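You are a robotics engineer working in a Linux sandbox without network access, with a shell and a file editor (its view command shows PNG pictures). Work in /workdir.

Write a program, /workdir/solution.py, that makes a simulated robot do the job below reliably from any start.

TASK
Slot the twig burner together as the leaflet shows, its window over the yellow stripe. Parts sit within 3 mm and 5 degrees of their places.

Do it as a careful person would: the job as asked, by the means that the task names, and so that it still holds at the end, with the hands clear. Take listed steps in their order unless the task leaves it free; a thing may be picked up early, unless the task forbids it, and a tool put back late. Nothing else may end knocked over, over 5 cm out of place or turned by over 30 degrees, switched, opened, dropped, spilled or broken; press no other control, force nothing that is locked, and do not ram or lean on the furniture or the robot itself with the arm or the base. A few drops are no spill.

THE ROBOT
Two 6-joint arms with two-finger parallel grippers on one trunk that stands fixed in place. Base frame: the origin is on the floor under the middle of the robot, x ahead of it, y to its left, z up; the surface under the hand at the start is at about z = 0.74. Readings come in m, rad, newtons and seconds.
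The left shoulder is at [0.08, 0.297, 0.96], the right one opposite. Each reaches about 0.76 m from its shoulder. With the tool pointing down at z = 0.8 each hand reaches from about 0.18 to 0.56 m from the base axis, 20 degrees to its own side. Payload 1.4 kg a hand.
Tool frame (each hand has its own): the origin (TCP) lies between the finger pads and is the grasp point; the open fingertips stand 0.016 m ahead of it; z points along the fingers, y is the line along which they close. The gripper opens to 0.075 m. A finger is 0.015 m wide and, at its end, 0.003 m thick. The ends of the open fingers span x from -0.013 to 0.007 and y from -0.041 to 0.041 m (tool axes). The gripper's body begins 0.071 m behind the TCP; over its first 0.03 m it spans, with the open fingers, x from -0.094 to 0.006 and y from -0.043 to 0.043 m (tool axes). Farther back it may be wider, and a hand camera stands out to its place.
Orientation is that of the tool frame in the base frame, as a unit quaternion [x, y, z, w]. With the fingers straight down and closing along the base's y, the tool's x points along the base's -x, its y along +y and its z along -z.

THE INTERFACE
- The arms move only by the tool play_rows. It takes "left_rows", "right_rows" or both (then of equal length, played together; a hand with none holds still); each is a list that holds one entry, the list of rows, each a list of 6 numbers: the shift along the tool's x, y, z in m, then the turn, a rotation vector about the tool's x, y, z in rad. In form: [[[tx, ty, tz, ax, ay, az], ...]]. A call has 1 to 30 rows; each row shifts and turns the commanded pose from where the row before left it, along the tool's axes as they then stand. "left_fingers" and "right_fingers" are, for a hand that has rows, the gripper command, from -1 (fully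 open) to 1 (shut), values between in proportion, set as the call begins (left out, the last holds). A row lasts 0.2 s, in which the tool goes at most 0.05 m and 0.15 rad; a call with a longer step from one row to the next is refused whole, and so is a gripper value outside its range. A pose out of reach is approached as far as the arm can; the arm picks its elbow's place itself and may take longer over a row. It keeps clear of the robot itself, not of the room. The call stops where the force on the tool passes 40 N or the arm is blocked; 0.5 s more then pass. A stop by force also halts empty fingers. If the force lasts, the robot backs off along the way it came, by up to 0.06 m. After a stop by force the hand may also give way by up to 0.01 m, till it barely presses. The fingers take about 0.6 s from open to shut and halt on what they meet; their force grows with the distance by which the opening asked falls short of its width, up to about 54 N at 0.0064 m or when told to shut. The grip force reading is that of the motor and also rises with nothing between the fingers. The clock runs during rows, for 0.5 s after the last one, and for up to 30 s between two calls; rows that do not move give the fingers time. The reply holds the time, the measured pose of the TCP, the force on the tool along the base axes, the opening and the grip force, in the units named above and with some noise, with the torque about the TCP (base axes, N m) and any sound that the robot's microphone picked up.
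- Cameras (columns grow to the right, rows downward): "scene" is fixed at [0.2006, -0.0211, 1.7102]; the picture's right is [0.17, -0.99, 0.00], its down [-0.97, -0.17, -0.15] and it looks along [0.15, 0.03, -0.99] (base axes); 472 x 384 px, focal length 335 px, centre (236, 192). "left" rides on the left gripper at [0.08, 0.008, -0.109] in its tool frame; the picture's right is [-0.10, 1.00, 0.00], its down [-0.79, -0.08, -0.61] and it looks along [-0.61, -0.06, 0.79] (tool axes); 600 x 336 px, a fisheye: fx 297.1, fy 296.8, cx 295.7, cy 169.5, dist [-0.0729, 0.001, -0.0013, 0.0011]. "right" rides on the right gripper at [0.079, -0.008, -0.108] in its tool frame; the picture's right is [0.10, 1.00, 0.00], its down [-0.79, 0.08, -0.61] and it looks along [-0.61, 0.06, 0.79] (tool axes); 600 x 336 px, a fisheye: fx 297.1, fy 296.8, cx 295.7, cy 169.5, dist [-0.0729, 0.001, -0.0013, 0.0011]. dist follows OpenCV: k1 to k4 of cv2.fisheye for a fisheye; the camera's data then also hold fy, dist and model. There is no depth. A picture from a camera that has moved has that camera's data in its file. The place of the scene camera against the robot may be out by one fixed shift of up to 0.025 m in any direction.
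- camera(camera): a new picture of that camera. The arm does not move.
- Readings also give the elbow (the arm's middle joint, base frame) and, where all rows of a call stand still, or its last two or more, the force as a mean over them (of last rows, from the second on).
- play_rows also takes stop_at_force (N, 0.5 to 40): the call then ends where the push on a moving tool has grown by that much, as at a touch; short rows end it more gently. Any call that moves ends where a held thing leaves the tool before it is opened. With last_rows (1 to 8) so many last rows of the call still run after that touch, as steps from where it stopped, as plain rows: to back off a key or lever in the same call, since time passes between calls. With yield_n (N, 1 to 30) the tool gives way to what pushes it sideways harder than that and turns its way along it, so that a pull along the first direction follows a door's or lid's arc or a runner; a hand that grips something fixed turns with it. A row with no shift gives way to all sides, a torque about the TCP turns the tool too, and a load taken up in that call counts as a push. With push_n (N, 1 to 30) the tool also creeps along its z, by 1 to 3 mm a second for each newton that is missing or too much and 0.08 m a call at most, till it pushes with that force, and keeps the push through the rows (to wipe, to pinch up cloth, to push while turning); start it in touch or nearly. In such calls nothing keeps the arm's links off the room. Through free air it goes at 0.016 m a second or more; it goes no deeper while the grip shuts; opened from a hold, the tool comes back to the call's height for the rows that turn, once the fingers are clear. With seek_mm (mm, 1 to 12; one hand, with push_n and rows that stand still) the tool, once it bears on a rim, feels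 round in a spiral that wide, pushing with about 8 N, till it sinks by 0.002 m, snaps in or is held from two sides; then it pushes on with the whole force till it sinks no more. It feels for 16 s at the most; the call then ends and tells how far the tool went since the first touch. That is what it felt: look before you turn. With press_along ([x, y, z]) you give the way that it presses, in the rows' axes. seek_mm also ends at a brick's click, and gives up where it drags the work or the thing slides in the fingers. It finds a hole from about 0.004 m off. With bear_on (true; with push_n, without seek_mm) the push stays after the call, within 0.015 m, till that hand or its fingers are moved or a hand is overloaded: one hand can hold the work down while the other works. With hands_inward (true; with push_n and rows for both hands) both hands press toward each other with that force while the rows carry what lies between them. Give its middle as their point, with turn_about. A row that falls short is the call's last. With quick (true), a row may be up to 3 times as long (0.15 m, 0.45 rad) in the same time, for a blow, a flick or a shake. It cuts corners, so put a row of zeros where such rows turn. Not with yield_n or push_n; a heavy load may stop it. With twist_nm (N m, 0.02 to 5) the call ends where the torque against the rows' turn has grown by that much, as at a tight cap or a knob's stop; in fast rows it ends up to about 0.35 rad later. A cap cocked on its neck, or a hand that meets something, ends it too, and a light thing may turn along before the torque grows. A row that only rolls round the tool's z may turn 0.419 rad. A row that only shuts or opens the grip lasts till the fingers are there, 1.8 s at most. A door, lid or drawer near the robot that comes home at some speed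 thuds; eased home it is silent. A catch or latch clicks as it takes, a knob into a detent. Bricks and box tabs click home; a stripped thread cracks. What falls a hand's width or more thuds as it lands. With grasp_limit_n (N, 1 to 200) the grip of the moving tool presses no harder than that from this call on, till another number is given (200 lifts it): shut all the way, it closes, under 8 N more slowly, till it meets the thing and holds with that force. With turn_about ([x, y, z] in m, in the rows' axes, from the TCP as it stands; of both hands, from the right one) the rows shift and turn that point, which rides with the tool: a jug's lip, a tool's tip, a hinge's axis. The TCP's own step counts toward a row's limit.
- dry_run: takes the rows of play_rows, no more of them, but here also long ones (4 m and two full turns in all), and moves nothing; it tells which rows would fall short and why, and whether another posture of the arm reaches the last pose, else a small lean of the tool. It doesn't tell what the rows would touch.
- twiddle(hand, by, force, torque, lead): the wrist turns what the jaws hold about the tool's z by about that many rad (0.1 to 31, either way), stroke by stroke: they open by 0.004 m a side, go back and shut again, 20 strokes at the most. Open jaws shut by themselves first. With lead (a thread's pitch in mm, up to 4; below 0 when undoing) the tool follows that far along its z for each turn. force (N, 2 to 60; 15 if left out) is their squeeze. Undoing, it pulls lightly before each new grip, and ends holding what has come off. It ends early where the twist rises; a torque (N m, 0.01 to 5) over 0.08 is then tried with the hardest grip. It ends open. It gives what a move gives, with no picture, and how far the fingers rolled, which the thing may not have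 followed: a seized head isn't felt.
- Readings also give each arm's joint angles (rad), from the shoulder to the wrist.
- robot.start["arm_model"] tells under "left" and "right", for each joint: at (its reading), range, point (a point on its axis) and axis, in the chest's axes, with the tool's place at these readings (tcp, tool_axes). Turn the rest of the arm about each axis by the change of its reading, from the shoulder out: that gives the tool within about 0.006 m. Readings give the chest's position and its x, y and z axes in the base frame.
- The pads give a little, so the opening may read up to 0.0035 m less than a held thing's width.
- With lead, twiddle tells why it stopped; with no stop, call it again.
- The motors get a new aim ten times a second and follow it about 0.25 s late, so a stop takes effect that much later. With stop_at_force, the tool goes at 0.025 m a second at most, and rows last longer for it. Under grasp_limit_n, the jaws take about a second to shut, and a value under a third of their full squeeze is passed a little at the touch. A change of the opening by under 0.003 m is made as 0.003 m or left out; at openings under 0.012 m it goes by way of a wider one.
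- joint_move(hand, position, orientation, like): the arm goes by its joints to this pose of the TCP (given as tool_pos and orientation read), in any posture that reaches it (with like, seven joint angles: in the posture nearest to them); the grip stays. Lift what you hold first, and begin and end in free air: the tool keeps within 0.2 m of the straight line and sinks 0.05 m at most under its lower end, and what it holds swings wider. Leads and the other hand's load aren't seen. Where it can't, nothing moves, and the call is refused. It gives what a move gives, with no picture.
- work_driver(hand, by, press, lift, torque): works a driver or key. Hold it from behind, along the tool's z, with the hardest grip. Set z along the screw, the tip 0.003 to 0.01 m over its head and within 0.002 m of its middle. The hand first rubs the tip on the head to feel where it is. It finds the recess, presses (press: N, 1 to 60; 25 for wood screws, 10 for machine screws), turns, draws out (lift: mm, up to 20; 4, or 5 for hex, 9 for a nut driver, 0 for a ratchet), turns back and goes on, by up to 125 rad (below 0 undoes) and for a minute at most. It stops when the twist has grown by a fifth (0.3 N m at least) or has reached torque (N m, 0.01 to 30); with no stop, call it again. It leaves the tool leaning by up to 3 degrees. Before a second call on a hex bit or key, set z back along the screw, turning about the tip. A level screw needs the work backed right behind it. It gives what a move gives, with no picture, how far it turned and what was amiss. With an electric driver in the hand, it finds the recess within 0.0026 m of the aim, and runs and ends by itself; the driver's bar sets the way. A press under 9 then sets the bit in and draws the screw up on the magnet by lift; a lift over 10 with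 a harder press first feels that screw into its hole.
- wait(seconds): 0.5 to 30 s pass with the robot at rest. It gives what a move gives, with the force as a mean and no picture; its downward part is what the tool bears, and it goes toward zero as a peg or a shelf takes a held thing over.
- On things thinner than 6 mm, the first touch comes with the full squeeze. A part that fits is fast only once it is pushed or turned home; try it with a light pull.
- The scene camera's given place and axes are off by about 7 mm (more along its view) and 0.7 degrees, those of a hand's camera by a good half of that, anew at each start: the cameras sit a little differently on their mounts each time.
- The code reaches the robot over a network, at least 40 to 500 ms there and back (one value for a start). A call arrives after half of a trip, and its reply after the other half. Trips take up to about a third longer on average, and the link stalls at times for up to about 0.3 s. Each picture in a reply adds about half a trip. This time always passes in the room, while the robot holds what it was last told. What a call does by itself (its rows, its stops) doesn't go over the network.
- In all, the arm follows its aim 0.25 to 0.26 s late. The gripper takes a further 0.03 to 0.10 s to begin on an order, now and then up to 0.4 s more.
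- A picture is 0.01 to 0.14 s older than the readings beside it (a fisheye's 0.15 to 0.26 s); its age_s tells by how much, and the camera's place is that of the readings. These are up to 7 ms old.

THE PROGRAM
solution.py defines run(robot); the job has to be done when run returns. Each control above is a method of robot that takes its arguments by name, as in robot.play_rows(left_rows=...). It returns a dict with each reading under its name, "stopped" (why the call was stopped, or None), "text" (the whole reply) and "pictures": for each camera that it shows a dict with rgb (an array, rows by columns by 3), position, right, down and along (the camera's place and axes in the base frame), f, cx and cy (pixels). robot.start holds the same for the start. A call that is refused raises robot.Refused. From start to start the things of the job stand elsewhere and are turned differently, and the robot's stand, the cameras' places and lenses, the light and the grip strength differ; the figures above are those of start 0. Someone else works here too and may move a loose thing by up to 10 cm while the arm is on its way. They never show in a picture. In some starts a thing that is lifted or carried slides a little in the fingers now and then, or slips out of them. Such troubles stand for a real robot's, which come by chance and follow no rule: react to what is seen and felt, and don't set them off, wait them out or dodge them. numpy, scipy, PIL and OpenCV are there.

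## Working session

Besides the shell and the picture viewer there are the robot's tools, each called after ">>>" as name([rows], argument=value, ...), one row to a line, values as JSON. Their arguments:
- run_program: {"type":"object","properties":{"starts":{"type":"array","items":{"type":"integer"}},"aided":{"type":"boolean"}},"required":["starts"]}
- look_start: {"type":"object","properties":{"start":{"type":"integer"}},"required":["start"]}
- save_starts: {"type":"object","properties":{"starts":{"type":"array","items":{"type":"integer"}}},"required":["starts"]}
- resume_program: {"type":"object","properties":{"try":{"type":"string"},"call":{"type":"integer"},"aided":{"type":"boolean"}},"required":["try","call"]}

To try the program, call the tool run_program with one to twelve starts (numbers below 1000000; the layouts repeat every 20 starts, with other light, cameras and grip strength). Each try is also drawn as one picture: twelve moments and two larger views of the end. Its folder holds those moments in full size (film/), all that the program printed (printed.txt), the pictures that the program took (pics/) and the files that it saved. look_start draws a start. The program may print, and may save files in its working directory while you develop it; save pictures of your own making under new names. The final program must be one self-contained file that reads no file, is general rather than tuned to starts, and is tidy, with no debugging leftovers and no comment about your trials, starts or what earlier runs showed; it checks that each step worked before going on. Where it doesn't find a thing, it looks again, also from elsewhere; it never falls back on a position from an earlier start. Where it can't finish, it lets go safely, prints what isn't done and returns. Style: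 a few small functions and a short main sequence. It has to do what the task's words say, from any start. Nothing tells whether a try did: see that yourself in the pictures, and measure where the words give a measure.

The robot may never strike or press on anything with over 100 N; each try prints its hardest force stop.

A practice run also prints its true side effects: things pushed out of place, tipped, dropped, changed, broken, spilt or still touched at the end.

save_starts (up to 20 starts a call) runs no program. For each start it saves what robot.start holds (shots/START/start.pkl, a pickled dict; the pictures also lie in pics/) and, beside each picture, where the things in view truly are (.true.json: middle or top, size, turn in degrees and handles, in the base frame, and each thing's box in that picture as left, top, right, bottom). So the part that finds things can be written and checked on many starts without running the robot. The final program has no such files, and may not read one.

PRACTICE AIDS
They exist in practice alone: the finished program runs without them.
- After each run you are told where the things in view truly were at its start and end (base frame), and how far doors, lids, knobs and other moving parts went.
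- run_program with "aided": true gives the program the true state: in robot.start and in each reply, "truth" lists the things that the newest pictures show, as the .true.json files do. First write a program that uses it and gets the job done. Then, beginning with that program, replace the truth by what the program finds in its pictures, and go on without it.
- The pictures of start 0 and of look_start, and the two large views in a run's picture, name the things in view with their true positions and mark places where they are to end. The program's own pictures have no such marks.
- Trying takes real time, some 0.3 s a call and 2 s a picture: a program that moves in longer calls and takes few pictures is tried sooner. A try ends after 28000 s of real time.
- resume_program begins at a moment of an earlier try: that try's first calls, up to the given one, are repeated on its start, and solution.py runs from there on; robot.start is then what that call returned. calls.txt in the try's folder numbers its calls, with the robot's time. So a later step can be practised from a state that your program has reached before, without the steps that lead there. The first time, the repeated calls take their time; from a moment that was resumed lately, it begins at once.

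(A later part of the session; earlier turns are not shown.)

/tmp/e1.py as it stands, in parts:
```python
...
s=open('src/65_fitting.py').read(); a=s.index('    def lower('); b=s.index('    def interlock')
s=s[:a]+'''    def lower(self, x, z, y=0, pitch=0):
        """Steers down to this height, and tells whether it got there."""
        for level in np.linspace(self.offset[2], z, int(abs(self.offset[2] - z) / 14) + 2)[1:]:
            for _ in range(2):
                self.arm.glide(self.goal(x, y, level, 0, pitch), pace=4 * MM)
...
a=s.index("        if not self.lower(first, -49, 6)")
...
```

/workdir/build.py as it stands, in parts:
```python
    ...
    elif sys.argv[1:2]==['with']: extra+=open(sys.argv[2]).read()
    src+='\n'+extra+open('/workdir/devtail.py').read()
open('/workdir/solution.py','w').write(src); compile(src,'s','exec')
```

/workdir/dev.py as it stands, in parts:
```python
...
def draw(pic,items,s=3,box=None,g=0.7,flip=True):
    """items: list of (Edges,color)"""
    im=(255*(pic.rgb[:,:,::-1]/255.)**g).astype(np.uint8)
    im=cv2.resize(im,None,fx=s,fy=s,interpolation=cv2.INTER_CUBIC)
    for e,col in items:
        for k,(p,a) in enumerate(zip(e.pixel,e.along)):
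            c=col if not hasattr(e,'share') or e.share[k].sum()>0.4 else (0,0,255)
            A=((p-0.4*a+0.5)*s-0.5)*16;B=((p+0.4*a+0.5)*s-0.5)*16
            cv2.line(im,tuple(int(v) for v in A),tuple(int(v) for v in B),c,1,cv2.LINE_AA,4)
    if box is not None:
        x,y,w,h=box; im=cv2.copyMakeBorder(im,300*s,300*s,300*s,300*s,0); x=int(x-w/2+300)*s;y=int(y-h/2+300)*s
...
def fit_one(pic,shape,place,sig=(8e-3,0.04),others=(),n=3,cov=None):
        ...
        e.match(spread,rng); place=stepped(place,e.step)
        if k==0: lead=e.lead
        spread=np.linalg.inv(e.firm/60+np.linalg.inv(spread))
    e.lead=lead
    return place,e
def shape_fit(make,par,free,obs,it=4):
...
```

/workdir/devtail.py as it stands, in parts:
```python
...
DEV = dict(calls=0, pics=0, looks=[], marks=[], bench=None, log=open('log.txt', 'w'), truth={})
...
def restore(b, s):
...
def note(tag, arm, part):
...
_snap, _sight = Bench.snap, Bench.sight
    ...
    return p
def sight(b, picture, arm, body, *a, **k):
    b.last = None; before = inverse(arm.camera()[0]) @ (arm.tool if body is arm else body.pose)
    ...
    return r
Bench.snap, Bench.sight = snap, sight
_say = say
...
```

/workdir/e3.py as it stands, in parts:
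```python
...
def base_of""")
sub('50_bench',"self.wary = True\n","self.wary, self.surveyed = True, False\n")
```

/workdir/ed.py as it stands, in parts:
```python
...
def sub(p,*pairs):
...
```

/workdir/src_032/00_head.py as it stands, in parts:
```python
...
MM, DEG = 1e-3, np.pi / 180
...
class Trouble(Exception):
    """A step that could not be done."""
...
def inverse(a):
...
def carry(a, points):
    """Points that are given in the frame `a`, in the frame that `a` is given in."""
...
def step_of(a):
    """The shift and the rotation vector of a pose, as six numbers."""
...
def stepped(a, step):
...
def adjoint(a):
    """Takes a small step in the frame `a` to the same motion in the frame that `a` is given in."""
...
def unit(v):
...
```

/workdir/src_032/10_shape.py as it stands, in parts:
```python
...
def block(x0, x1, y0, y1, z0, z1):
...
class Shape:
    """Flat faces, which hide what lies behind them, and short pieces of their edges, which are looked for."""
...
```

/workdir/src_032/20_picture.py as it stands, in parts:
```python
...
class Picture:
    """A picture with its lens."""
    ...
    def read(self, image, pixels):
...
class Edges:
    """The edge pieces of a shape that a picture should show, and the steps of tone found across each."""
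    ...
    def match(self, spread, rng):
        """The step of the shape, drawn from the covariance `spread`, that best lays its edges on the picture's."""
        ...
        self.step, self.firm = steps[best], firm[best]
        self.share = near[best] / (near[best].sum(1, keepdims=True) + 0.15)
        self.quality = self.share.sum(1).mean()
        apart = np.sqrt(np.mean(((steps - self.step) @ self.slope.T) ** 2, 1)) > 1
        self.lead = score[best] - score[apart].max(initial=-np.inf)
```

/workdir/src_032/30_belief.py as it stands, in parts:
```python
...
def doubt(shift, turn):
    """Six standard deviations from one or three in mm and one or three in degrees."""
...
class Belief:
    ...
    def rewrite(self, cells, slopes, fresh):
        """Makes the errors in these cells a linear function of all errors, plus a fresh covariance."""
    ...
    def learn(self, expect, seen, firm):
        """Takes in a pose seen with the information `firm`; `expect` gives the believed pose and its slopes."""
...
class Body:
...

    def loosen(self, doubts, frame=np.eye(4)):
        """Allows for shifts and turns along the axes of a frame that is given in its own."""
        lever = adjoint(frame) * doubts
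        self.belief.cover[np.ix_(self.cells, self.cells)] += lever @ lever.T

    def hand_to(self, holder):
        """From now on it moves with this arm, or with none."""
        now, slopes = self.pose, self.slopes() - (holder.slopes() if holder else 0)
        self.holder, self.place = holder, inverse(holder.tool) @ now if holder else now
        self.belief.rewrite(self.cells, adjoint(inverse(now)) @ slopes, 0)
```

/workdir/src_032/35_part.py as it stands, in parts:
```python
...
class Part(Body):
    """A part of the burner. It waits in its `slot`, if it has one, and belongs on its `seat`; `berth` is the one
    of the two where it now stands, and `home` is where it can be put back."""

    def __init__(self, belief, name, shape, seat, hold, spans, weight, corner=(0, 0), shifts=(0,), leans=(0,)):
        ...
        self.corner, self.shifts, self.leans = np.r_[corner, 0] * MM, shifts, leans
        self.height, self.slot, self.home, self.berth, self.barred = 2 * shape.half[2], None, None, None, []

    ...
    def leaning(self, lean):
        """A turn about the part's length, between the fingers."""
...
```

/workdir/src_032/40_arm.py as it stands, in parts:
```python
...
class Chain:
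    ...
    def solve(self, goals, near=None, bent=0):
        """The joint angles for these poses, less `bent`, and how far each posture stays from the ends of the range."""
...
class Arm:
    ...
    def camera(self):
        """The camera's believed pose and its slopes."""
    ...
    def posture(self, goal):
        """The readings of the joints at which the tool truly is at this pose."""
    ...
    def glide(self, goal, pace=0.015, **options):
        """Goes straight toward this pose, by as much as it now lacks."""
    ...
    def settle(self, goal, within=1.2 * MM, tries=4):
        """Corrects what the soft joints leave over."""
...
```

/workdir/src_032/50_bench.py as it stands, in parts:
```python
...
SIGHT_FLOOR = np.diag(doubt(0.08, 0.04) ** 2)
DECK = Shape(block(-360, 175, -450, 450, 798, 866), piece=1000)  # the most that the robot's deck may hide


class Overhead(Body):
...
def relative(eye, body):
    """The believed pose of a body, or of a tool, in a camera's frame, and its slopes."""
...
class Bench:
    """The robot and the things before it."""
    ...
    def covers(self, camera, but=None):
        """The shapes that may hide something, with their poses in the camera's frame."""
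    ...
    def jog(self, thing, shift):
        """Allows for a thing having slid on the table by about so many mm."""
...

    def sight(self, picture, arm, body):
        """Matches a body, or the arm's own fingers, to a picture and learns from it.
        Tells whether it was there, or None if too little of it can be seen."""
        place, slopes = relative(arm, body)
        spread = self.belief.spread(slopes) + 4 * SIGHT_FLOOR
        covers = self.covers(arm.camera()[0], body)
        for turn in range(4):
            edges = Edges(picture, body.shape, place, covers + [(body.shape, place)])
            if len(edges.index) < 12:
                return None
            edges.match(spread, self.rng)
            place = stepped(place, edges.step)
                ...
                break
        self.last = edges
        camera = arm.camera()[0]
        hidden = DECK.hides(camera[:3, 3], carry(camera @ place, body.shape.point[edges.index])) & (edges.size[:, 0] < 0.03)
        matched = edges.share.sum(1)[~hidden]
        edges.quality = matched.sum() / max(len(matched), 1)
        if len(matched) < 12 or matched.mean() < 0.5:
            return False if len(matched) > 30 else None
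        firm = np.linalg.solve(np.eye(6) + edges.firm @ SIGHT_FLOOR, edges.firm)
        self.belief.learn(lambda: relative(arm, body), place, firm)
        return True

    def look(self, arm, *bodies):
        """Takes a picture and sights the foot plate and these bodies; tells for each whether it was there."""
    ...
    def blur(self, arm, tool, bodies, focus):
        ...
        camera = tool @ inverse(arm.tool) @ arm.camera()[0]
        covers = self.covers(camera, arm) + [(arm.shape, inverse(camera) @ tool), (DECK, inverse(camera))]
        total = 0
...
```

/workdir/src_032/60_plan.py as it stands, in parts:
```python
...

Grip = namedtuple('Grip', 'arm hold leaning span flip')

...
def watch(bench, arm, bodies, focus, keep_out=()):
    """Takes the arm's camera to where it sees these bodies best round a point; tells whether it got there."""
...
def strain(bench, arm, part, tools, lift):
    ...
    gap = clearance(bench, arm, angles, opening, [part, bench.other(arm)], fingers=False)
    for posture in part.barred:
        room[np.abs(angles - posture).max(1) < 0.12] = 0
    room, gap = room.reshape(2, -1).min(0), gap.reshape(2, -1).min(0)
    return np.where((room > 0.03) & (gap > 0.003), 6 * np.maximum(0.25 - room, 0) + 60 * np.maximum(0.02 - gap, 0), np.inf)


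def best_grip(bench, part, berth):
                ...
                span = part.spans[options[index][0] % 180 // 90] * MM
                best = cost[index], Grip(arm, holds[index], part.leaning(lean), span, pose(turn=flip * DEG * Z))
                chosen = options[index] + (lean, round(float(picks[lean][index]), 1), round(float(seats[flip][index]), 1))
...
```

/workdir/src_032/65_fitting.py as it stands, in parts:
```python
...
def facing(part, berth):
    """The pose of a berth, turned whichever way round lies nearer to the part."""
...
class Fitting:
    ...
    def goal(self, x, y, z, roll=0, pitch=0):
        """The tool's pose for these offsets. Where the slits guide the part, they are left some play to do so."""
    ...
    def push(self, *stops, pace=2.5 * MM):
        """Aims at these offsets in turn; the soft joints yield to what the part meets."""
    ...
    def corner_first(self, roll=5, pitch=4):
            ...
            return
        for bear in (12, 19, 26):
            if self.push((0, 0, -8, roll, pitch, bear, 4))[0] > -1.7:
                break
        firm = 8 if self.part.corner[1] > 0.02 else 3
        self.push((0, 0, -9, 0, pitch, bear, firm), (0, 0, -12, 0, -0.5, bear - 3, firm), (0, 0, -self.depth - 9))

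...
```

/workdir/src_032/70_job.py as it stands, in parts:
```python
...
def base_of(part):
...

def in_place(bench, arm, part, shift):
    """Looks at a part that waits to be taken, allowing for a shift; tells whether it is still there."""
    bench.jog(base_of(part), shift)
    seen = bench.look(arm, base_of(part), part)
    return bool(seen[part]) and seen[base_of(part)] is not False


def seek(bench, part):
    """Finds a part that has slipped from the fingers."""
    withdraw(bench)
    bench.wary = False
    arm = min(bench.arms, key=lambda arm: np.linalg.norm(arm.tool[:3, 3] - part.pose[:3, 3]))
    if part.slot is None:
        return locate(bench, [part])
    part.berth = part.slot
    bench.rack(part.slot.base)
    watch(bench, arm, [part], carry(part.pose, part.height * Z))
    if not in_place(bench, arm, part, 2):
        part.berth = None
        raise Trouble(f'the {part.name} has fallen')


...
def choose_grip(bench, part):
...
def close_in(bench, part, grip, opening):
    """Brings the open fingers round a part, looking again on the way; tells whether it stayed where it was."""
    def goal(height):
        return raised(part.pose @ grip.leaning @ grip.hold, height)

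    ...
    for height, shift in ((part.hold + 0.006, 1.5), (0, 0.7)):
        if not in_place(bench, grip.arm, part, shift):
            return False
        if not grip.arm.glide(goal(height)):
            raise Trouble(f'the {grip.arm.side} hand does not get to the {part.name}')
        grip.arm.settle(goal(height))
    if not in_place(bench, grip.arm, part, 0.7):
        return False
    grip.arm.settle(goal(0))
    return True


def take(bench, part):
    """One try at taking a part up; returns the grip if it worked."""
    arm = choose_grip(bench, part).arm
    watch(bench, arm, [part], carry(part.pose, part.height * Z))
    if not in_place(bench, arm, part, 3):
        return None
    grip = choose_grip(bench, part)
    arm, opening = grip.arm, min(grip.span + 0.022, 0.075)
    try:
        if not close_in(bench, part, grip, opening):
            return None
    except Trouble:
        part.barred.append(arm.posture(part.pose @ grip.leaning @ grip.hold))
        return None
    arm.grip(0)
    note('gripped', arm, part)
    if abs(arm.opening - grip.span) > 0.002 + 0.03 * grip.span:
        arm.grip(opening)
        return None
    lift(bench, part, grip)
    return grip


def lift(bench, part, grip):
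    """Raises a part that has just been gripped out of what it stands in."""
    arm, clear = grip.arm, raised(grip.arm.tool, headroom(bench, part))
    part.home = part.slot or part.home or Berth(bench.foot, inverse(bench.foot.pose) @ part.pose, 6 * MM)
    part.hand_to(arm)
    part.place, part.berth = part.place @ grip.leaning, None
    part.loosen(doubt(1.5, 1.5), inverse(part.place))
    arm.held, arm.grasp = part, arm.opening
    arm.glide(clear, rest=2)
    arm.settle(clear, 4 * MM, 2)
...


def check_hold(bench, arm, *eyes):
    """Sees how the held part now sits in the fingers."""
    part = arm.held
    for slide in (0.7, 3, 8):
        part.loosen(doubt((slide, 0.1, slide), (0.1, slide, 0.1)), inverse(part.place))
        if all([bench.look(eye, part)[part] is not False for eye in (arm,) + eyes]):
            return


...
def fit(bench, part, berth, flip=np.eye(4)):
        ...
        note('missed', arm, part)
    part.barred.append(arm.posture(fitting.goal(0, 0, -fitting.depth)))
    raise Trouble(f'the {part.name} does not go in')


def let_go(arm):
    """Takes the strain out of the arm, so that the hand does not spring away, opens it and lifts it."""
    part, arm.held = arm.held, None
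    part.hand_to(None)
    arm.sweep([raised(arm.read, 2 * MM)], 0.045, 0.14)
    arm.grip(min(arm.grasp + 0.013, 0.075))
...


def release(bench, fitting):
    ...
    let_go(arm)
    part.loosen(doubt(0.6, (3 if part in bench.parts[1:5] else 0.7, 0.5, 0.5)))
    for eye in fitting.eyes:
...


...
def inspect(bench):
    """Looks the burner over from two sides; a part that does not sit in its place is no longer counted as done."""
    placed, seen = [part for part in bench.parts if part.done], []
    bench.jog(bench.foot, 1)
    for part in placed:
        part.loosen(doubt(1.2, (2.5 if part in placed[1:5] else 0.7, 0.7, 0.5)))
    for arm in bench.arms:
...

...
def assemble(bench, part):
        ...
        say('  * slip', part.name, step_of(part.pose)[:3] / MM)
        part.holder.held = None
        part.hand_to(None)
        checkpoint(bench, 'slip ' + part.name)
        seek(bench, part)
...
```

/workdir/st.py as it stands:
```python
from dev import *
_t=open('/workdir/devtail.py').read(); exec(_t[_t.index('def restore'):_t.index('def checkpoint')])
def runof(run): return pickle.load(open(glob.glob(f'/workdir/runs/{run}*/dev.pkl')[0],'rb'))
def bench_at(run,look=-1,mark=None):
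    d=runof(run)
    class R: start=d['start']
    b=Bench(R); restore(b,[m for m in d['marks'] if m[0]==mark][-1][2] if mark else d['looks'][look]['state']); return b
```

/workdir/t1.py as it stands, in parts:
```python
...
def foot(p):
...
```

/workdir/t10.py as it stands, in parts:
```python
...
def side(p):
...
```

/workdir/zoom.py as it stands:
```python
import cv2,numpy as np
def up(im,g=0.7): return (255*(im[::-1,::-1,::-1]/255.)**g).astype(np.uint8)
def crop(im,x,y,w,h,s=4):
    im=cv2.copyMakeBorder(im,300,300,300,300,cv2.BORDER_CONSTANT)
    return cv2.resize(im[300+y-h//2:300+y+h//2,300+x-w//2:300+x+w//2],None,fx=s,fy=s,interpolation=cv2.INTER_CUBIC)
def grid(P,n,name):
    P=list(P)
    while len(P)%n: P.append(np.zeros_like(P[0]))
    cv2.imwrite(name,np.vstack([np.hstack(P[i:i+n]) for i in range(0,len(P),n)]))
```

```bash
cd /workdir && cat > t27.py <<'E'
from st import *
import sys
res={}
for run in ['032_start84','032_start94','032_start81','032_start86','032_start87']:
    d=runof(run)
    class R: start=d['start']
    b=Bench(R)
    for i,L in enumerate(d['looks']):
        if L['side']=='scene' or i%2: continue
        names=[s[0] for s in L['seen'] if s[1]]
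        if 'foot plate' not in names: continue
        restore(b,L['state']); arm=[a for a in b.arms if a.side==L['side']][0]; pic=Picture(L['data']); cam=arm.camera()[0]
        todo=[p for p in b.parts if p.done and p.name in names]
        if not todo: continue
        F,ef=fit_one(pic,b.foot.shape,inverse(cam)@b.foot.pose,(2e-3,0.01),b.covers(cam,b.foot))
        if ef is None or len(ef.index)<70: continue
        for p in todo:
            P,e=fit_one(pic,p.shape,inverse(cam)@p.pose,(2e-3,0.01),b.covers(cam,p))
            if e is None or len(e.index)<50 or e.quality<0.6: continue
            seat=F@inverse(b.foot.pose)@facing(p,p.seat)
            m=p.shape.middle*(1,1,0.2); a,c=carry(P,m),carry(seat,m); s=unit(c)
            face=abs(s@P[:3,1])
            res.setdefault(p.name,[]).append(((a-c)@s*1e3,np.linalg.norm(c)*1e3,face,np.linalg.norm(np.cross(a-c,s))*1e3))
    print(run,{k:np.round(np.mean(np.array(v)[:,0]),1) for k,v in res.items()})
for k,v in res.items():
    v=np.array(v); print(k,len(v),'depth err mean %.2f sd %.2f'%(v[:,0].mean(),v[:,0].std()),'dist',v[:,1].mean().round(),'lateral rms',np.sqrt((v[:,3]**2).mean()).round(2),'face-on',v[v[:,2]>0.5,0].mean().round(2),v[v[:,2]>0.5,0].std().round(2),(v[:,2]>.5).sum())
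E
time python3 t27.py 2>&1 | grep -v Warn
```

```text
  v=np.array(v); print(k,len(v),'depth err mean %.2f sd %.2f'%(v[:,0].mean(),v[:,0].std()),'dist',v[:,1].mean().round(),'lateral rms',np.sqrt((v[:,3]**2).mean()).round(2),'face-on',v[v[:,2]>0.5,0].mean().round(2),v[v[:,2]>0.5,0].std().round(2),(v[:,2]>.5).sum())
  ret = ret.dtype.type(ret / rcount)
  ret = _var(a, axis=axis, dtype=dtype, out=out, ddof=ddof,
  arrmean = um.true_divide(arrmean, div, out=arrmean,
  ret = ret.dtype.type(ret / rcount)
032_start84 {'fire grate': np.float64(0.4), 'left liner': np.float64(3.3), 'right liner': np.float64(1.9), 'right side plate': np.float64(-0.5), 'left side plate': np.float64(0.1), 'window plate': np.float64(0.2), 'flue top': np.float64(-0.5), 'lower pot bar': np.float64(1.4), 'upper pot bar': np.float64(2.5)}
032_start94 {'fire grate': np.float64(0.1), 'left liner': np.float64(2.5), 'right liner': np.float64(1.9), 'right side plate': np.float64(0.3), 'left side plate': np.float64(0.0), 'window plate': np.float64(0.4), 'flue top': np.float64(1.6), 'lower pot bar': np.float64(1.1), 'upper pot bar': np.float64(2.9)}
032_start81 {'fire grate': np.float64(0.3), 'left liner': np.float64(1.6), 'right liner': np.float64(1.9), 'right side plate': np.float64(0.2), 'left side plate': np.float64(0.0), 'window plate': np.float64(0.4), 'flue top': np.float64(1.2), 'lower pot bar': np.float64(1.5), 'upper pot bar': np.float64(2.9)}
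032_start86 {'fire grate': np.float64(0.3), 'left liner': np.float64(1.6), 'right liner': np.float64(1.9), 'right side plate': np.float64(0.3), 'left side plate': np.float64(-0.1), 'window plate': np.float64(-0.3), 'flue top': np.float64(0.4), 'lower pot bar': np.float64(1.6), 'upper pot bar': np.float64(2.1), 'plain plate': np.float64(0.4)}
032_start87 {'fire grate': np.float64(0.3), 'left liner': np.float64(1.9), 'right liner': np.float64(2.1), 'right side plate': np.float64(0.5), 'left side plate': np.float64(0.4), 'window plate': np.float64(-0.2), 'flue top': np.float64(0.2), 'lower pot bar': np.float64(1.5), 'upper pot bar': np.float64(1.7), 'plain plate': np.float64(0.4)}
fire grate 14 depth err mean 0.30 sd 0.58 dist 263.0 lateral rms 0.67 face-on -0.01 0.75 4
left liner 10 depth err mean 1.86 sd 1.55 dist 273.0 lateral rms 1.32 face-on 1.82 0.98 3
right liner 2 depth err mean 2.08 sd 0.16 dist 279.0 lateral rms 0.53 face-on nan nan 0
right side plate 17 depth err mean 0.50 sd 1.12 dist 301.0 lateral rms 0.64 face-on 0.07 1.5 7
left side plate 11 depth err mean 0.36 sd 1.22 dist 342.0 lateral rms 0.72 face-on 0.77 1.3 5
window plate 8 depth err mean -0.18 sd 0.64 dist 288.0 lateral rms 0.85 face-on nan nan 0
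flue top 8 depth err mean 0.21 sd 1.46 dist 229.0 lateral rms 1.35 face-on -0.09 1.09 2
lower pot bar 8 depth err mean 1.53 sd 0.48 dist 224.0 lateral rms 1.53 face-on 1.57 0.57 2
upper pot bar 8 depth err mean 1.73 sd 1.23 dist 224.0 lateral rms 1.45 face-on 2.04 1.0 6
plain plate 2 depth err mean 0.44 sd 0.35 dist 322.0 lateral rms 0.38 face-on 0.09 0.0 1
real	0m11.234s
user	0m18.824s
sys	0m0.475s
```

```bash
cd /workdir && python3 show.py 032_start84 81 80 s=4 at=side w=800 h=800
```

```text
(no output)
```

View /workdir/view/a.png

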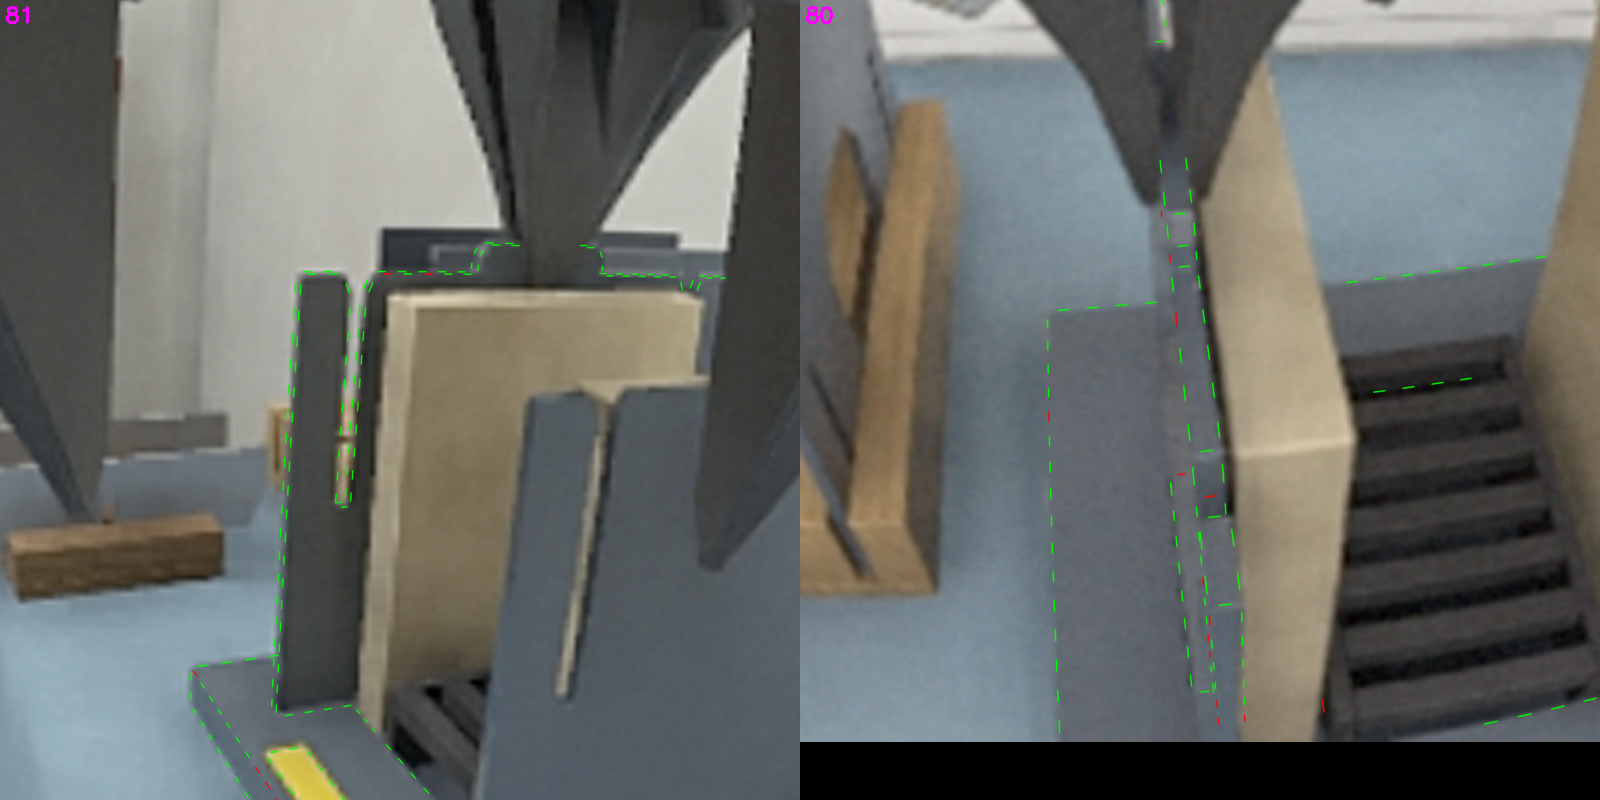

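```bash
cd /workdir && cat > t28.py <<'E'
from st import *
import sys
for r in sorted(glob.glob('runs/032*')):
    run=r.split('/')[1]; d=runof(run)
    class R: start=d['start']
    b=Bench(R); out=[]
    for name,call,state in d['marks']:
        if not name.startswith('fit'): continue
        L=[l for l in d['looks'] if l['call']>call]
        if len(L)<3: continue
        restore(b,L[2]['state'])
        for a in b.arms:
            p=a.held
            if p is None: continue
            n=p.place[:3,1] if abs(p.place[1,1])>0.7 else p.place[:3,0]; n=n*np.sign(n[1])
            y=(p.place[:3,3]@n)
            out.append('%s%s %.1f/%.1f/%.1f'%(''.join(w[0] for w in p.name.split()).upper(),a.side[0],y*1e3,n[2]/DEG,n[0]/DEG))
    print(run[-2:],' | '.join(out))
E
python3 t28.py
```

```text
80 FGr 1.5/7.6/1.4 | LLr -0.2/-0.4/-0.4 | RLr -0.2/0.9/-0.7 | RSPl 3.0/1.4/-0.2 | LSPl 0.1/0.1/-0.0 | PPl 0.1/-0.2/0.0 | WPl 0.0/-0.2/-0.1 | FTr 0.1/0.1/-0.5 | LPBl -0.0/-0.1/-0.1
81 FGl 0.1/0.4/-0.5 | LLl -0.2/0.3/-0.2 | RLr -0.1/0.3/-0.0 | RSPl 2.3/0.6/-0.4 | LSPl -0.2/-0.1/-0.2 | PPl 0.0/0.0/0.0 | WPl 0.0/-0.1/-0.1 | FTl 0.0/-0.1/-0.3 | LPBl 0.1/0.2/0.0 | UPBl -0.1/0.2/-0.1
82 FGl -0.0/0.3/-0.1 | LLr -0.3/0.2/-0.1 | RLr -0.4/-0.0/-0.1 | RSPl 0.0/0.3/-0.1 | LSPl 0.1/0.3/0.1 | PPl -0.3/-0.2/-0.2 | WPl -0.0/-0.0/0.1 | FTr -0.1/0.0/0.0 | LPBl -0.1/0.2/-0.1 | UPBl -0.2/0.1/-0.2
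84 FGr 0.1/0.1/-0.1 | LLr 0.2/0.0/-0.0 | RLr 0.2/0.2/-0.0 | RSPl -0.0/-0.1/-0.2 | LSPl -0.0/1.5/-0.4 | PPl 0.0/-0.2/-0.2 | WPl 0.1/-0.2/-0.1 | FTr 0.1/-0.0/-0.1 | LPBl -0.1/-0.1/-0.2 | UPBl 0.1/0.0/-0.1
85 FGl -0.1/-0.2/-0.3 | LLl 0.0/-0.1/0.5 | RLr -0.1/-0.0/-0.1 | RSPl -0.1/0.0/0.2 | LSPl -0.0/0.1/0.2 | PPl 0.1/-0.2/0.3 | WPl -0.1/-0.1/0.2 | FTl -0.0/0.3/0.0 | LPBl -0.2/0.1/-0.0 | UPBl -0.2/-0.1/0.0
86 FGr 0.1/-0.4/0.2 | LLr -0.1/0.4/-0.3 | RLr -0.2/-0.3/-0.1 | RSPl 0.1/0.1/-0.0 | LSPl 0.1/0.2/-0.0 | PPl 0.0/-0.2/0.0 | WPl -0.4/-0.8/-0.6 | FTr 0.0/-0.3/0.2 | LPBl 0.1/-0.0/-0.1 | UPBl 0.0/-0.2/-0.1
87 FGl -0.2/0.1/-0.2 | LLr -0.1/0.4/-0.1 | RLr -0.3/0.5/-0.2 | RSPl 0.0/0.1/0.4 | LSPl -0.0/0.1/0.4 | PPl -0.2/-0.3/0.2 | WPl -0.1/-0.2/0.3 | FTr 0.0/0.2/-0.1 | LPBl -0.1/0.1/0.2 | UPBl -0.3/-0.2/-0.0
88 FGl -0.1/0.5/0.1 | LLr -0.0/0.3/-0.1 | RLr -0.0/0.5/-0.5 | RLr 0.0/0.5/-0.5
89 FGr -0.0/-0.1/0.3 | LLr -0.1/-0.6/0.1 | RLr -0.3/-0.0/-0.1
91 FGr 0.1/0.0/0.1 | LLr -0.2/0.0/-0.3 | RLr -0.1/0.7/-0.4 | RSPl 2.6/1.0/-0.3 | LSPl 0.1/2.3/-0.1 | LSPl 0.1/2.4/-0.1
94 FGl 0.1/0.2/-0.1 | LLr -0.1/0.2/-0.2 | RLr 0.2/-0.2/0.3 | RSPl 2.6/1.2/-0.5 | LSPl 0.6/1.6/0.1 | PPl 0.0/-0.0/-0.3 | WPl 0.1/-0.3/-0.3 | FTr -0.0/-0.2/-0.1 | LPBl 0.2/0.4/0.0 | UPBl 0.1/0.5/-0.1
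95 FGl 0.2/0.1/-0.2 | LLr -0.2/0.2/-0.6 | RLr -0.3/0.8/-0.3 | RSPl 2.9/1.5/-0.1 | LSPl 0.1/0.1/-0.0 | PPl -0.0/-0.2/-0.0 | WPl 2.7/1.2/-0.1 | FTr -0.0/-0.2/-0.1 | LPBl -0.1/-0.0/-0.1 | UPBl -0.1/-0.3/0.3
```

```bash
cd /workdir && cat > t29.py <<'E'
from st import *
import sys
def mt(b,pic,arm,body,extra):
    place,slopes=relative(arm,body); p0=place
    spread=b.belief.spread(slopes)+4*SIGHT_FLOOR+extra
    covers=b.covers(arm.camera()[0],body)
    for turn in range(4):
        e=Edges(pic,body.shape,place,covers+[(body.shape,place)])
        if len(e.index)<12: return None
        e.match(spread,b.rng); place=stepped(place,e.step); spread=inverse(e.firm/60+inverse(spread))
        if np.abs(e.slope@e.step).max()<1.5: break
    T=p0@inverse(body.place)
    return e.quality,len(e.index),step_of(inverse(T)@place@inverse(body.place))
for r in sorted(glob.glob('runs/032*'))[int(sys.argv[1])::2]:
    run=r.split('/')[1]; d=runof(run)
    class R: start=d['start']
    b=Bench(R); n=0; t=time.time()
    for i,L in enumerate(d['looks']):
        if L['side']=='scene': continue
        restore(b,L['state']); arm=[a for a in b.arms if a.side==L['side']][0]
        p=[a.held for a in b.arms if a.held]
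        if not p: continue
        p=p[0]; pic=Picture(L['data'])
        b.sight(pic,arm,b.foot)
        lever=adjoint(inverse(p.place))*doubt((6,0.1,6),(0.1,5,0.1))
        A=mt(b,pic,arm,p,0); B=mt(b,pic,arm,p,lever@lever.T)
        if not A or not B: continue
        n+=1; dd=(B[2]-A[2])*(1e3,1e3,1e3,57,57,57)
        if np.abs(dd[[0,2,4]]).max()>2 and B[0]>A[0]-0.0: print(run[-2:],i,'own' if arm.held else 'out',p.name,'q %.2f %.2f n %d %d'%(A[0],B[0],A[1],B[1]),dd[[0,2,4]].round(1))
    print(run,n,round(time.time()-t))
E
export OMP_NUM_THREADS=1 OPENBLAS_NUM_THREADS=1; python3 t29.py 0 > /tmp/a0 2>&1 & OMP_NUM_THREADS=1 OPENBLAS_NUM_THREADS=1 python3 t29.py 1 > /tmp/a1 2>&1; wait; cat /tmp/a0 /tmp/a1 | awk '{k=$1 $4 $5 $6 $3; c[k]++; if (c[k]<=3) print}' | cut -c1-100 | head -120
```

```text
80 48 own right side plate q 0.62 0.64 n 48 47 [-0.7 -2.6 -1.4]
80 60 own left side plate q 0.68 0.70 n 103 101 [ 0.8 -2.  -1. ]
80 89 own plain plate q 0.76 0.77 n 92 90 [ 0.1 -2.4 -1. ]
032_start80 76 6
032_start82 70 5
85 49 own right side plate q 0.71 0.72 n 87 81 [ 0.8 -2.4 -1. ]
85 73 own plain plate q 0.75 0.78 n 85 86 [ 0.2 -0.4 -2. ]
85 75 own plain plate q 0.76 0.79 n 84 85 [ 0.5 -1.4 -2.1]
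85 77 own plain plate q 0.73 0.77 n 72 77 [ 0.8 -3.  -4.2]
85 79 out plain plate q 0.68 0.69 n 67 51 [-3.9 -8.   1.2]
85 138 own upper pot bar q 0.79 0.81 n 38 36 [3.7 0.9 1.1]
032_start85 68 5
032_start87 69 5
032_start89 18 2
94 33 own right liner q 0.80 0.82 n 61 60 [0.2 2.9 0.8]
94 34 own right liner q 0.82 0.85 n 61 59 [0.5 2.6 1. ]
94 36 own right liner q 0.80 0.85 n 60 59 [-0.1  3.4  0.7]
94 45 own right side plate q 0.52 0.59 n 50 47 [-2.8  8.2 -4.8]
94 51 own right side plate q 0.47 0.57 n 42 39 [1.6 2.5 3.8]
94 52 own right side plate q 0.55 0.57 n 39 40 [-2.1 -1.2  0.4]
94 111 own window plate q 0.71 0.73 n 86 88 [-0.9 -1.1 -2.1]
94 145 own upper pot bar q 0.70 0.72 n 41 42 [-2.5  2.2  1.4]
032_start94 86 6
81 48 own right side plate q 0.63 0.63 n 63 47 [0.3 1.9 3.2]
81 49 own right side plate q 0.70 0.77 n 66 68 [-6.6 10.1 -3.3]
81 51 own right side plate q 0.55 0.74 n 63 70 [-6.4 15.5 -8.3]
81 82 out plain plate q 0.72 0.73 n 78 78 [-2.1 -0.9  1.1]
81 132 own upper pot bar q 0.74 0.75 n 49 49 [-2.3  3.  -0.9]
81 134 out upper pot bar q 0.61 0.63 n 37 33 [2.6 0.8 0.6]
032_start81 73 5
84 24 own left liner q 0.83 0.84 n 58 57 [-0.8  2.7  0.6]
84 27 own left liner q 0.83 0.84 n 58 56 [-0.8  2.9  0.7]
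84 37 own right liner q 0.83 0.84 n 60 56 [-0.1  2.4  1.7]
84 39 own right liner q 0.81 0.85 n 60 57 [-0.9  3.4  1.1]
84 63 own left side plate q 0.69 0.71 n 67 68 [ 0.9 -2.  -1.1]
84 64 own left side plate q 0.67 0.72 n 70 65 [ 0.6 -1.1  2.2]
032_start84 101 6
86 88 own window plate q 0.65 0.76 n 109 108 [-1.5 -2.6 -2.9]
86 90 own window plate q 0.68 0.74 n 109 109 [-1.2 -3.3 -3.3]
86 95 own window plate q 0.76 0.80 n 55 60 [-0.   0.4  2.1]
032_start86 69 5
88 34 own right liner q 0.60 0.85 n 54 48 [ 2.6  6.  -1.7]
88 35 out right liner q 0.57 0.82 n 72 73 [ 2.5  6.5 -0.3]
88 36 own right liner q 0.59 0.85 n 53 47 [ 1.9  7.5 -1.5]
88 37 own right liner q 0.59 0.85 n 53 46 [ 2.1  7.6 -1.3]
88 38 out right liner q 0.60 0.83 n 53 48 [ 2.4  6.8 -0.2]
88 41 out right liner q 0.60 0.83 n 54 49 [ 2.3  6.7 -0.2]
032_start88 45 3
91 43 own right liner q 0.75 0.84 n 52 51 [-1.5  1.2  3.1]
91 44 out right liner q 0.32 0.81 n 50 54 [-0.9 -1.4  4. ]
91 45 own right liner q 0.75 0.84 n 52 51 [-1.5  1.2  3.1]
91 59 out right side plate q 0.61 0.75 n 185 186 [ 2.2  7.7 -0.5]
91 60 own right side plate q 0.60 0.61 n 47 47 [-0.9  0.9 -2.5]
91 61 own right side plate q 0.67 0.74 n 48 43 [ 1.   4.1 -2.1]
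91 62 out right side plate q 0.62 0.79 n 184 186 [ 1.8  6.6 -0.1]
91 64 own right side plate q 0.65 0.71 n 44 45 [-2.9  5.1  0.3]
91 65 out right side plate q 0.55 0.79 n 185 187 [ 1.7  6.2 -0.2]
032_start91 83 5
95 33 own right liner q 0.75 0.77 n 61 57 [  3.2 -10.4  -3.1]
95 45 own right side plate q 0.63 0.69 n 50 52 [-3.2  8.2 -4.2]
95 48 own right side plate q 0.67 0.76 n 48 53 [-4.1  1.8 -4.7]
95 49 own right side plate q 0.62 0.71 n 48 51 [-1.9 -0.9 -4.8]
95 60 own left side plate q 0.73 0.75 n 108 106 [ 1.1 -2.   0.8]
95 61 own left side plate q 0.74 0.74 n 105 105 [ 1.1 -2.2  0.6]
95 66 own left side plate q 0.74 0.75 n 106 107 [ 0.6 -2.  -1.7]
95 102 own window plate q 0.43 0.48 n 74 73 [ 1.3  6.3 -3.8]
95 103 own window plate q 0.48 0.75 n 73 48 [-7.9  3.6 -4.8]
95 106 own window plate q 0.71 0.78 n 72 78 [-6.9  2.9 -7. ]
95 140 own lower pot bar q 0.74 0.74 n 54 55 [-1.7  2.5 -1.4]
032_start95 93 6
```

```bash
cd /workdir && cat ed.py && cat > e4.py <<'E'
from ed import sub
sub('30_belief', '''    def loosen(self, doubts, frame=np.eye(4)):
        """Allows for shifts and turns along the axes of a frame that is given in its own."""
        lever = adjoint(frame) * doubts
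        self.belief.cover[np.ix_(self.cells, self.cells)] += lever @ lever.T
''', '''    def slack(self, doubts):
        """The covariance of shifts and turns along its own axes or, if it is held, along those of the tool."""
        lever = adjoint(inverse(self.place) if self.holder else np.eye(4)) * doubts
        return lever @ lever.T

    def loosen(self, doubts):
        self.belief.cover[np.ix_(self.cells, self.cells)] += self.slack(doubts)
''', '''    def hand_to(self, holder):
        """From now on it moves with this arm, or with none."""
        now, slopes = self.pose, self.slopes() - (holder.slopes() if holder else 0)
        self.holder, self.place = holder, inverse(holder.tool) @ now if holder else now
        self.belief.rewrite(self.cells, adjoint(inverse(now)) @ slopes, 0)
''', '''    def hand_to(self, arm, place, doubts):
        """From now on it moves with this arm, at this place in the tool's frame."""
        self.holder, self.place, arm.held, arm.grasp = arm, place, self, arm.opening
        self.belief.rewrite(self.cells, self.belief.slopes(), self.slack(doubts))

    def leave_hand(self):
        now, slopes = self.pose, self.slopes()
        self.holder.held, self.holder, self.place = None, None, now
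        self.belief.rewrite(self.cells, adjoint(inverse(now)) @ slopes, 0)
''')
sub('50_bench', '''DECK = Shape(block(-360, 175, -450, 450, 798, 866), piece=1000)  # the most that the robot's deck may hide

''', '''SLIDE = doubt((1, 0.03, 1), (0.03, 0.85, 0.03))  # the ways in which a part can slide between the pads

Match = namedtuple('Match', 'place firm quality count')


class Deck:
    """The robot's deck, as a thing that may hide what lies beyond and below its front edge."""

    @staticmethod
    def hides(eye, points):
        ahead, _, up = np.array([0.175, 0, 0.866]) - eye
        return (ahead > 0) & ((points - eye) @ (up, 0, -ahead) > 0)

''', '''    def sight(self, picture, arm, body):
        """Matches a body, or the arm's own fingers, to a picture and learns from it.
        Tells whether it was there, or None if too little of it can be seen."""
        place, slopes = relative(arm, body)
        spread = self.belief.spread(slopes) + 4 * SIGHT_FLOOR
        covers = self.covers(arm.camera()[0], body)
        for turn in range(4):
            edges = Edges(picture, body.shape, place, covers + [(body.shape, place)])
            if len(edges.index) < 12:
                return None
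''', '''    def match(self, picture, arm, body, slack=0):
        """Lays a body, or the arm's own fingers, on a picture: its pose in the camera's frame, the information
        in that, the share of its edge pieces that were met and the number of those that should be seen."""
        (place, slopes), camera = relative(arm, body), arm.camera()[0]
        spread = self.belief.spread(slopes) + 4 * SIGHT_FLOOR + slack
        covers = self.covers(camera, body)
        for _ in range(4):
            edges = Edges(picture, body.shape, place, covers + [(body.shape, place)])
            if len(edges.index) < 12:
                return Match(place, None, 0, 0)
''', '''        self.last = edges
        camera = arm.camera()[0]
        hidden = DECK.hides(camera[:3, 3], carry(camera @ place, body.shape.point[edges.index])) & (edges.size[:, 0] < 0.03)
        matched = edges.share.sum(1)[~hidden]
        edges.quality = matched.sum() / max(len(matched), 1)
        if len(matched) < 12 or matched.mean() < 0.5:
            return False if len(matched) > 30 else None
        firm = np.linalg.solve(np.eye(6) + edges.firm @ SIGHT_FLOOR, edges.firm)
        self.belief.learn(lambda: relative(arm, body), place, firm)
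        return True
''', '''        hidden = Deck.hides(camera[:3, 3], carry(camera @ place, body.shape.point[edges.index]))
        met = edges.met[~hidden | (edges.size[:, 0] > 0.03)]
        firm = np.linalg.solve(np.eye(6) + edges.firm @ SIGHT_FLOOR, edges.firm)
        return Match(place, firm, met.sum() / max(len(met), 1), len(met))

    def sight(self, picture, arm, body):
        """Learns from a picture where a body is, and whether a held one has slid in the fingers.
        Tells whether it was there, or None if too little of it can be seen."""
        match = self.match(picture, arm, body)
        if body is not arm and body.holder:
            slid = self.match(picture, arm, body, body.slack(6 * SLIDE))
            if slid.count > 25 and slid.quality > max(match.quality + 0.1, 0.6):
                body.loosen(6 * SLIDE)
                match = slid
        if match.count < 12 or match.quality < 0.5:
            return False if match.count > 30 else None
        self.belief.learn(lambda: relative(arm, body), match.place, match.firm)
        return True
''', '(DECK, inverse(camera))', '(Deck, inverse(camera))')
sub('20_picture', '''        self.share = near[best] / (near[best].sum(1, keepdims=True) + 0.15)
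        self.quality = self.share.sum(1).mean()
        apart = np.sqrt(np.mean(((steps - self.step) @ self.slope.T) ** 2, 1)) > 1
        self.lead = score[best] - score[apart].max(initial=-np.inf)

''', '''        self.met = near[best].sum(1) / (near[best].sum(1) + 0.15)
''')
sub('60_plan', '''    for posture in part.barred:
        room[np.abs(angles - posture).max(1) < 0.12] = 0
    room, gap = room.reshape(2, -1).min(0), gap.reshape(2, -1).min(0)
    return np.where((room > 0.03) & (gap > 0.003), 6 * np.maximum(0.25 - room, 0) + 60 * np.maximum(0.02 - gap, 0), np.inf)
''', '''    room, gap = room.reshape(2, -1).min(0), gap.reshape(2, -1).min(0)
    failures = sum(np.abs(angles[:len(tools)] - posture).max(1) < 0.15 for posture in part.failed)
    return np.where((room > 0.03) & (gap > 0.003), 6 * np.maximum(0.25 - room, 0) + 60 * np.maximum(0.02 - gap, 0) + failures, np.inf)
''', '''Grip = namedtuple('Grip', 'arm hold leaning span flip')''', '''Grip = namedtuple('Grip', 'arm hold lean span flip')''',
'holds[index], part.leaning(lean), span', 'holds[index], lean, span')
sub('35_part', 'self.berth, self.barred =', 'self.berth, self.failed =',
'''and `home` is where it can be put back."""''', '''`home` is where it can be put back, and `failed` lists postures that did not work."""''')
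sub('65_fitting', '''        for bear in (12, 19, 26):
            if self.push((0, 0, -8, roll, pitch, bear, 4))[0] > -1.7:
                break
''', '''        bear, x = 8, -3
        for _ in range(5):
            bear, before = bear + min(2.5 - x, 7), x
            x = self.push((0, 0, -8, roll, pitch, bear, 4))[0]
            if x > -0.2 or -1.7 < x < before + 0.3:
                break
''')
sub('70_job', '''def in_place(bench, arm, part, shift):
    """Looks at a part that waits to be taken, allowing for a shift; tells whether it is still there."""
    bench.jog(base_of(part), shift)
    seen = bench.look(arm, base_of(part), part)
    return bool(seen[part]) and seen[base_of(part)] is not False
''', '''def in_place(bench, arm, part, shift):
    """Looks at a part that waits to be taken, allowing for a shift; tells whether it is still there (None: hidden)."""
    bench.jog(base_of(part), shift)
    seen = bench.look(arm, base_of(part), part)
    return seen[base_of(part)] is not False and seen[part]


def spot(bench, arm, part):
    """Looks closely at a part that waits to be taken, and tells whether it is about where it is believed to be."""
    for shift in (3, 12):
        watch(bench, arm, [part], carry(part.pose, part.height * Z))
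        if in_place(bench, arm, part, shift):
            return True
    return False
''', '''    watch(bench, arm, [part], carry(part.pose, part.height * Z))
    if not in_place(bench, arm, part, 2):
''', '''    if not spot(bench, arm, part):
''', 'part.pose @ grip.leaning @ grip.hold, height)', 'part.pose @ part.leaning(grip.lean) @ grip.hold, height)',
'''        if not in_place(bench, grip.arm, part, shift):
            return False
        if not grip.arm.glide(goal(height)):
            raise Trouble(f'the {grip.arm.side} hand does not get to the {part.name}')
        grip.arm.settle(goal(height))
    if not in_place(bench, grip.arm, part, 0.7):
        return False
''', '''        if in_place(bench, grip.arm, part, shift) is False or not grip.arm.glide(goal(height)):
            return False
        grip.arm.settle(goal(height))
    if in_place(bench, grip.arm, part, 0.7) is False:
        return False
''', '''    arm = choose_grip(bench, part).arm
    watch(bench, arm, [part], carry(part.pose, part.height * Z))
    if not in_place(bench, arm, part, 3):
        return None
    grip = choose_grip(bench, part)
    arm, opening = grip.arm, min(grip.span + 0.022, 0.075)
    try:
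        if not close_in(bench, part, grip, opening):
            return None
    except Trouble:
        part.barred.append(arm.posture(part.pose @ grip.leaning @ grip.hold))
        return None
    arm.grip(0)
    note('gripped', arm, part)
    if abs(arm.opening - grip.span) > 0.002 + 0.03 * grip.span:
        arm.grip(opening)
        return None
    lift(bench, part, grip)
    return grip
''', '''    if not spot(bench, choose_grip(bench, part).arm, part):
        return None
    grip = choose_grip(bench, part)
    arm, opening = grip.arm, min(grip.span + 0.022, 0.075)
    with suppress(Trouble):
        if close_in(bench, part, grip, opening):
            arm.grip(0)
            note('gripped', arm, part)
            if abs(arm.opening - grip.span) < 0.002 + 0.03 * grip.span:
                lift(bench, part, grip)
                return grip
            arm.grip(opening)
    part.failed.append(arm.posture(part.pose @ part.leaning(grip.lean) @ grip.hold))
''', '''    """Raises a part that has just been gripped out of what it stands in."""
''', '''    """Raises a part that has just been gripped, and so centred between the pads, out of what it stands in."""
''', '''    part.hand_to(arm)
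    part.place, part.berth = part.place @ grip.leaning, None
    part.loosen(doubt(1.5, 1.5), inverse(part.place))
    arm.held, arm.grasp = part, arm.opening
''', '''    off = step_of(inverse(arm.tool) @ part.pose @ part.leaning(grip.lean) @ grip.hold) * (1, 0, 1, 0, 1, 0)
    part.hand_to(arm, stepped(np.eye(4), off) @ inverse(grip.hold), doubt((1.5, 0.25, 1.5), (0.25 + abs(grip.lean) / 4, 1.5, 0.3)))
    part.berth = None
''', '''    part = arm.held
    for slide in (0.7, 3, 8):
        part.loosen(doubt((slide, 0.1, slide), (0.1, slide, 0.1)), inverse(part.place))
        if all([bench.look(eye, part)[part] is not False for eye in (arm,) + eyes]):
            return
''', '''    arm.held.loosen(0.7 * SLIDE)
    for eye in (arm,) + eyes:
        bench.look(eye, arm.held)
''', 'part.barred.append(arm.posture(fitting', 'part.failed.append(arm.posture(fitting',
'''    part, arm.held = arm.held, None
    part.hand_to(None)
''', '''    arm.held.leave_hand()
''', '''        part.holder.held = None
        part.hand_to(None)
''', '''        part.leave_hand()
''', '''    placed, seen = [part for part in bench.parts if part.done], []
''', '''    enclosed = bench.parts[:3] if bench.parts[4].done else bench.parts[:1] if bench.parts[2].done else []
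    placed, seen = [part for part in bench.parts if part.done and part not in enclosed], []
''', 'part in placed[1:5]', 'part in bench.parts[1:5]')
E
PYTHONPATH=. python3 e4.py && python3 - <<'E'
s=open('/workdir/devtail.py').read()
a=s.index('def sight(b, picture'); e=s.index('Bench.snap, Bench.sight = snap, sight')
s=s[:a]+'''_match, _ematch = Bench.match, Edges.match
def ematch(e, *a): _ematch(e, *a); DEV['edges'] = e
def match(b, *a):
    DEV['edges'] = None; m = _match(b, *a); DEV.setdefault('matches', []).append((m, DEV['edges'])); return m
Bench.match, Edges.match = match, ematch
def sight(b, picture, arm, body, *a, **k):
    DEV['matches'] = []; before = inverse(arm.camera()[0]) @ (arm.tool if body is arm else body.pose)
    r = _sight(b, picture, arm, body, *a, **k); m, e = DEV['matches'][0]; tag = ''
    if len(DEV['matches']) > 1:
        w = DEV['matches'][1][0]
        if w.count > 25 and w.quality > max(m.quality + 0.1, 0.6): tag = f' SLID{m.quality:.2f}'; m, e = DEV['matches'][1]
    d = step_of(inverse(before) @ inverse(arm.camera()[0]) @ (arm.tool if body is arm else body.pose))
    name = getattr(body, 'name', 'fingers')
    if m.count:
        print(f"| {name} {'ok' if r else 'NO'} n{m.count} q{m.quality:.2f} d{np.linalg.norm(d[:3]) / MM:.1f}/{np.linalg.norm(d[3:]) / DEG:.1f}{tag}", end=' ', file=DEV['log'])
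        if DEV['looks']: DEV['looks'][-1]['seen'].append((name, r, e.pixel + e.across * (e.slope @ e.step)[:, None], e.along, e.met))
    return r
'''+s[e:]
open('/workdir/devtail.py','w').write(s)
s=open('/workdir/dev.py').read()
s=s.replace("        if k==0: lead=e.lead\n","").replace("    e.lead=lead\n","    e.quality=e.met.mean()\n").replace("not hasattr(e,'share') or e.share[k].sum()>0.4","not hasattr(e,'met') or e.met[k]>0.4")
open('/workdir/dev.py','w').write(s)
E
python3 build.py && grep -n "loosen(\|hand_to\|barred\|leaning" src/*.py | cut -c1-170
```

```text
import os
def sub(p,*pairs):
    if not os.path.exists(p): p=f'/workdir/src/{p}.py'
    s=open(p).read()
    for a,b in zip(pairs[::2],pairs[1::2]):
        assert a in s,(p,a); s=s.replace(a,b)
    open(p,'w').write(s)
src/30_belief.py:87:    def loosen(self, doubts):
src/30_belief.py:90:    def hand_to(self, arm, place, doubts):
src/35_part.py:28:    def leaning(self, lean):
src/50_bench.py:73:        thing.loosen(doubt((shift, shift, 0), (0, 0, shift * 0.7)))
src/50_bench.py:130:                body.loosen(6 * SLIDE)
src/60_plan.py:149:        picks = {lean: strain(bench, arm, part, part.pose @ part.leaning(lean) @ holds, headroom(bench, part)) + abs(lean) / 20
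src/65_fitting.py:62:                side.loosen(doubt(0.3, (0.3 if bench.parts[5].done else 3, 0, 0.3)))
src/70_job.py:103:        return raised(part.pose @ part.leaning(grip.lean) @ grip.hold, height)
src/70_job.py:130:    part.failed.append(arm.posture(part.pose @ part.leaning(grip.lean) @ grip.hold))
src/70_job.py:137:    off = step_of(inverse(arm.tool) @ part.pose @ part.leaning(grip.lean) @ grip.hold) * (1, 0, 1, 0, 1, 0)
src/70_job.py:138:    part.hand_to(arm, stepped(np.eye(4), off) @ inverse(grip.hold), doubt((1.5, 0.25, 1.5), (0.25 + abs(grip.lean) / 4, 1.5, 0.3)))
src/70_job.py:148:    arm.held.loosen(0.7 * SLIDE)
src/70_job.py:201:    part.loosen(doubt(0.6, (3 if part in bench.parts[1:5] else 0.7, 0.5, 0.5)))
src/70_job.py:250:        part.loosen(doubt(1.2, (2.5 if part in bench.parts[1:5] else 0.7, 0.7, 0.5)))
```

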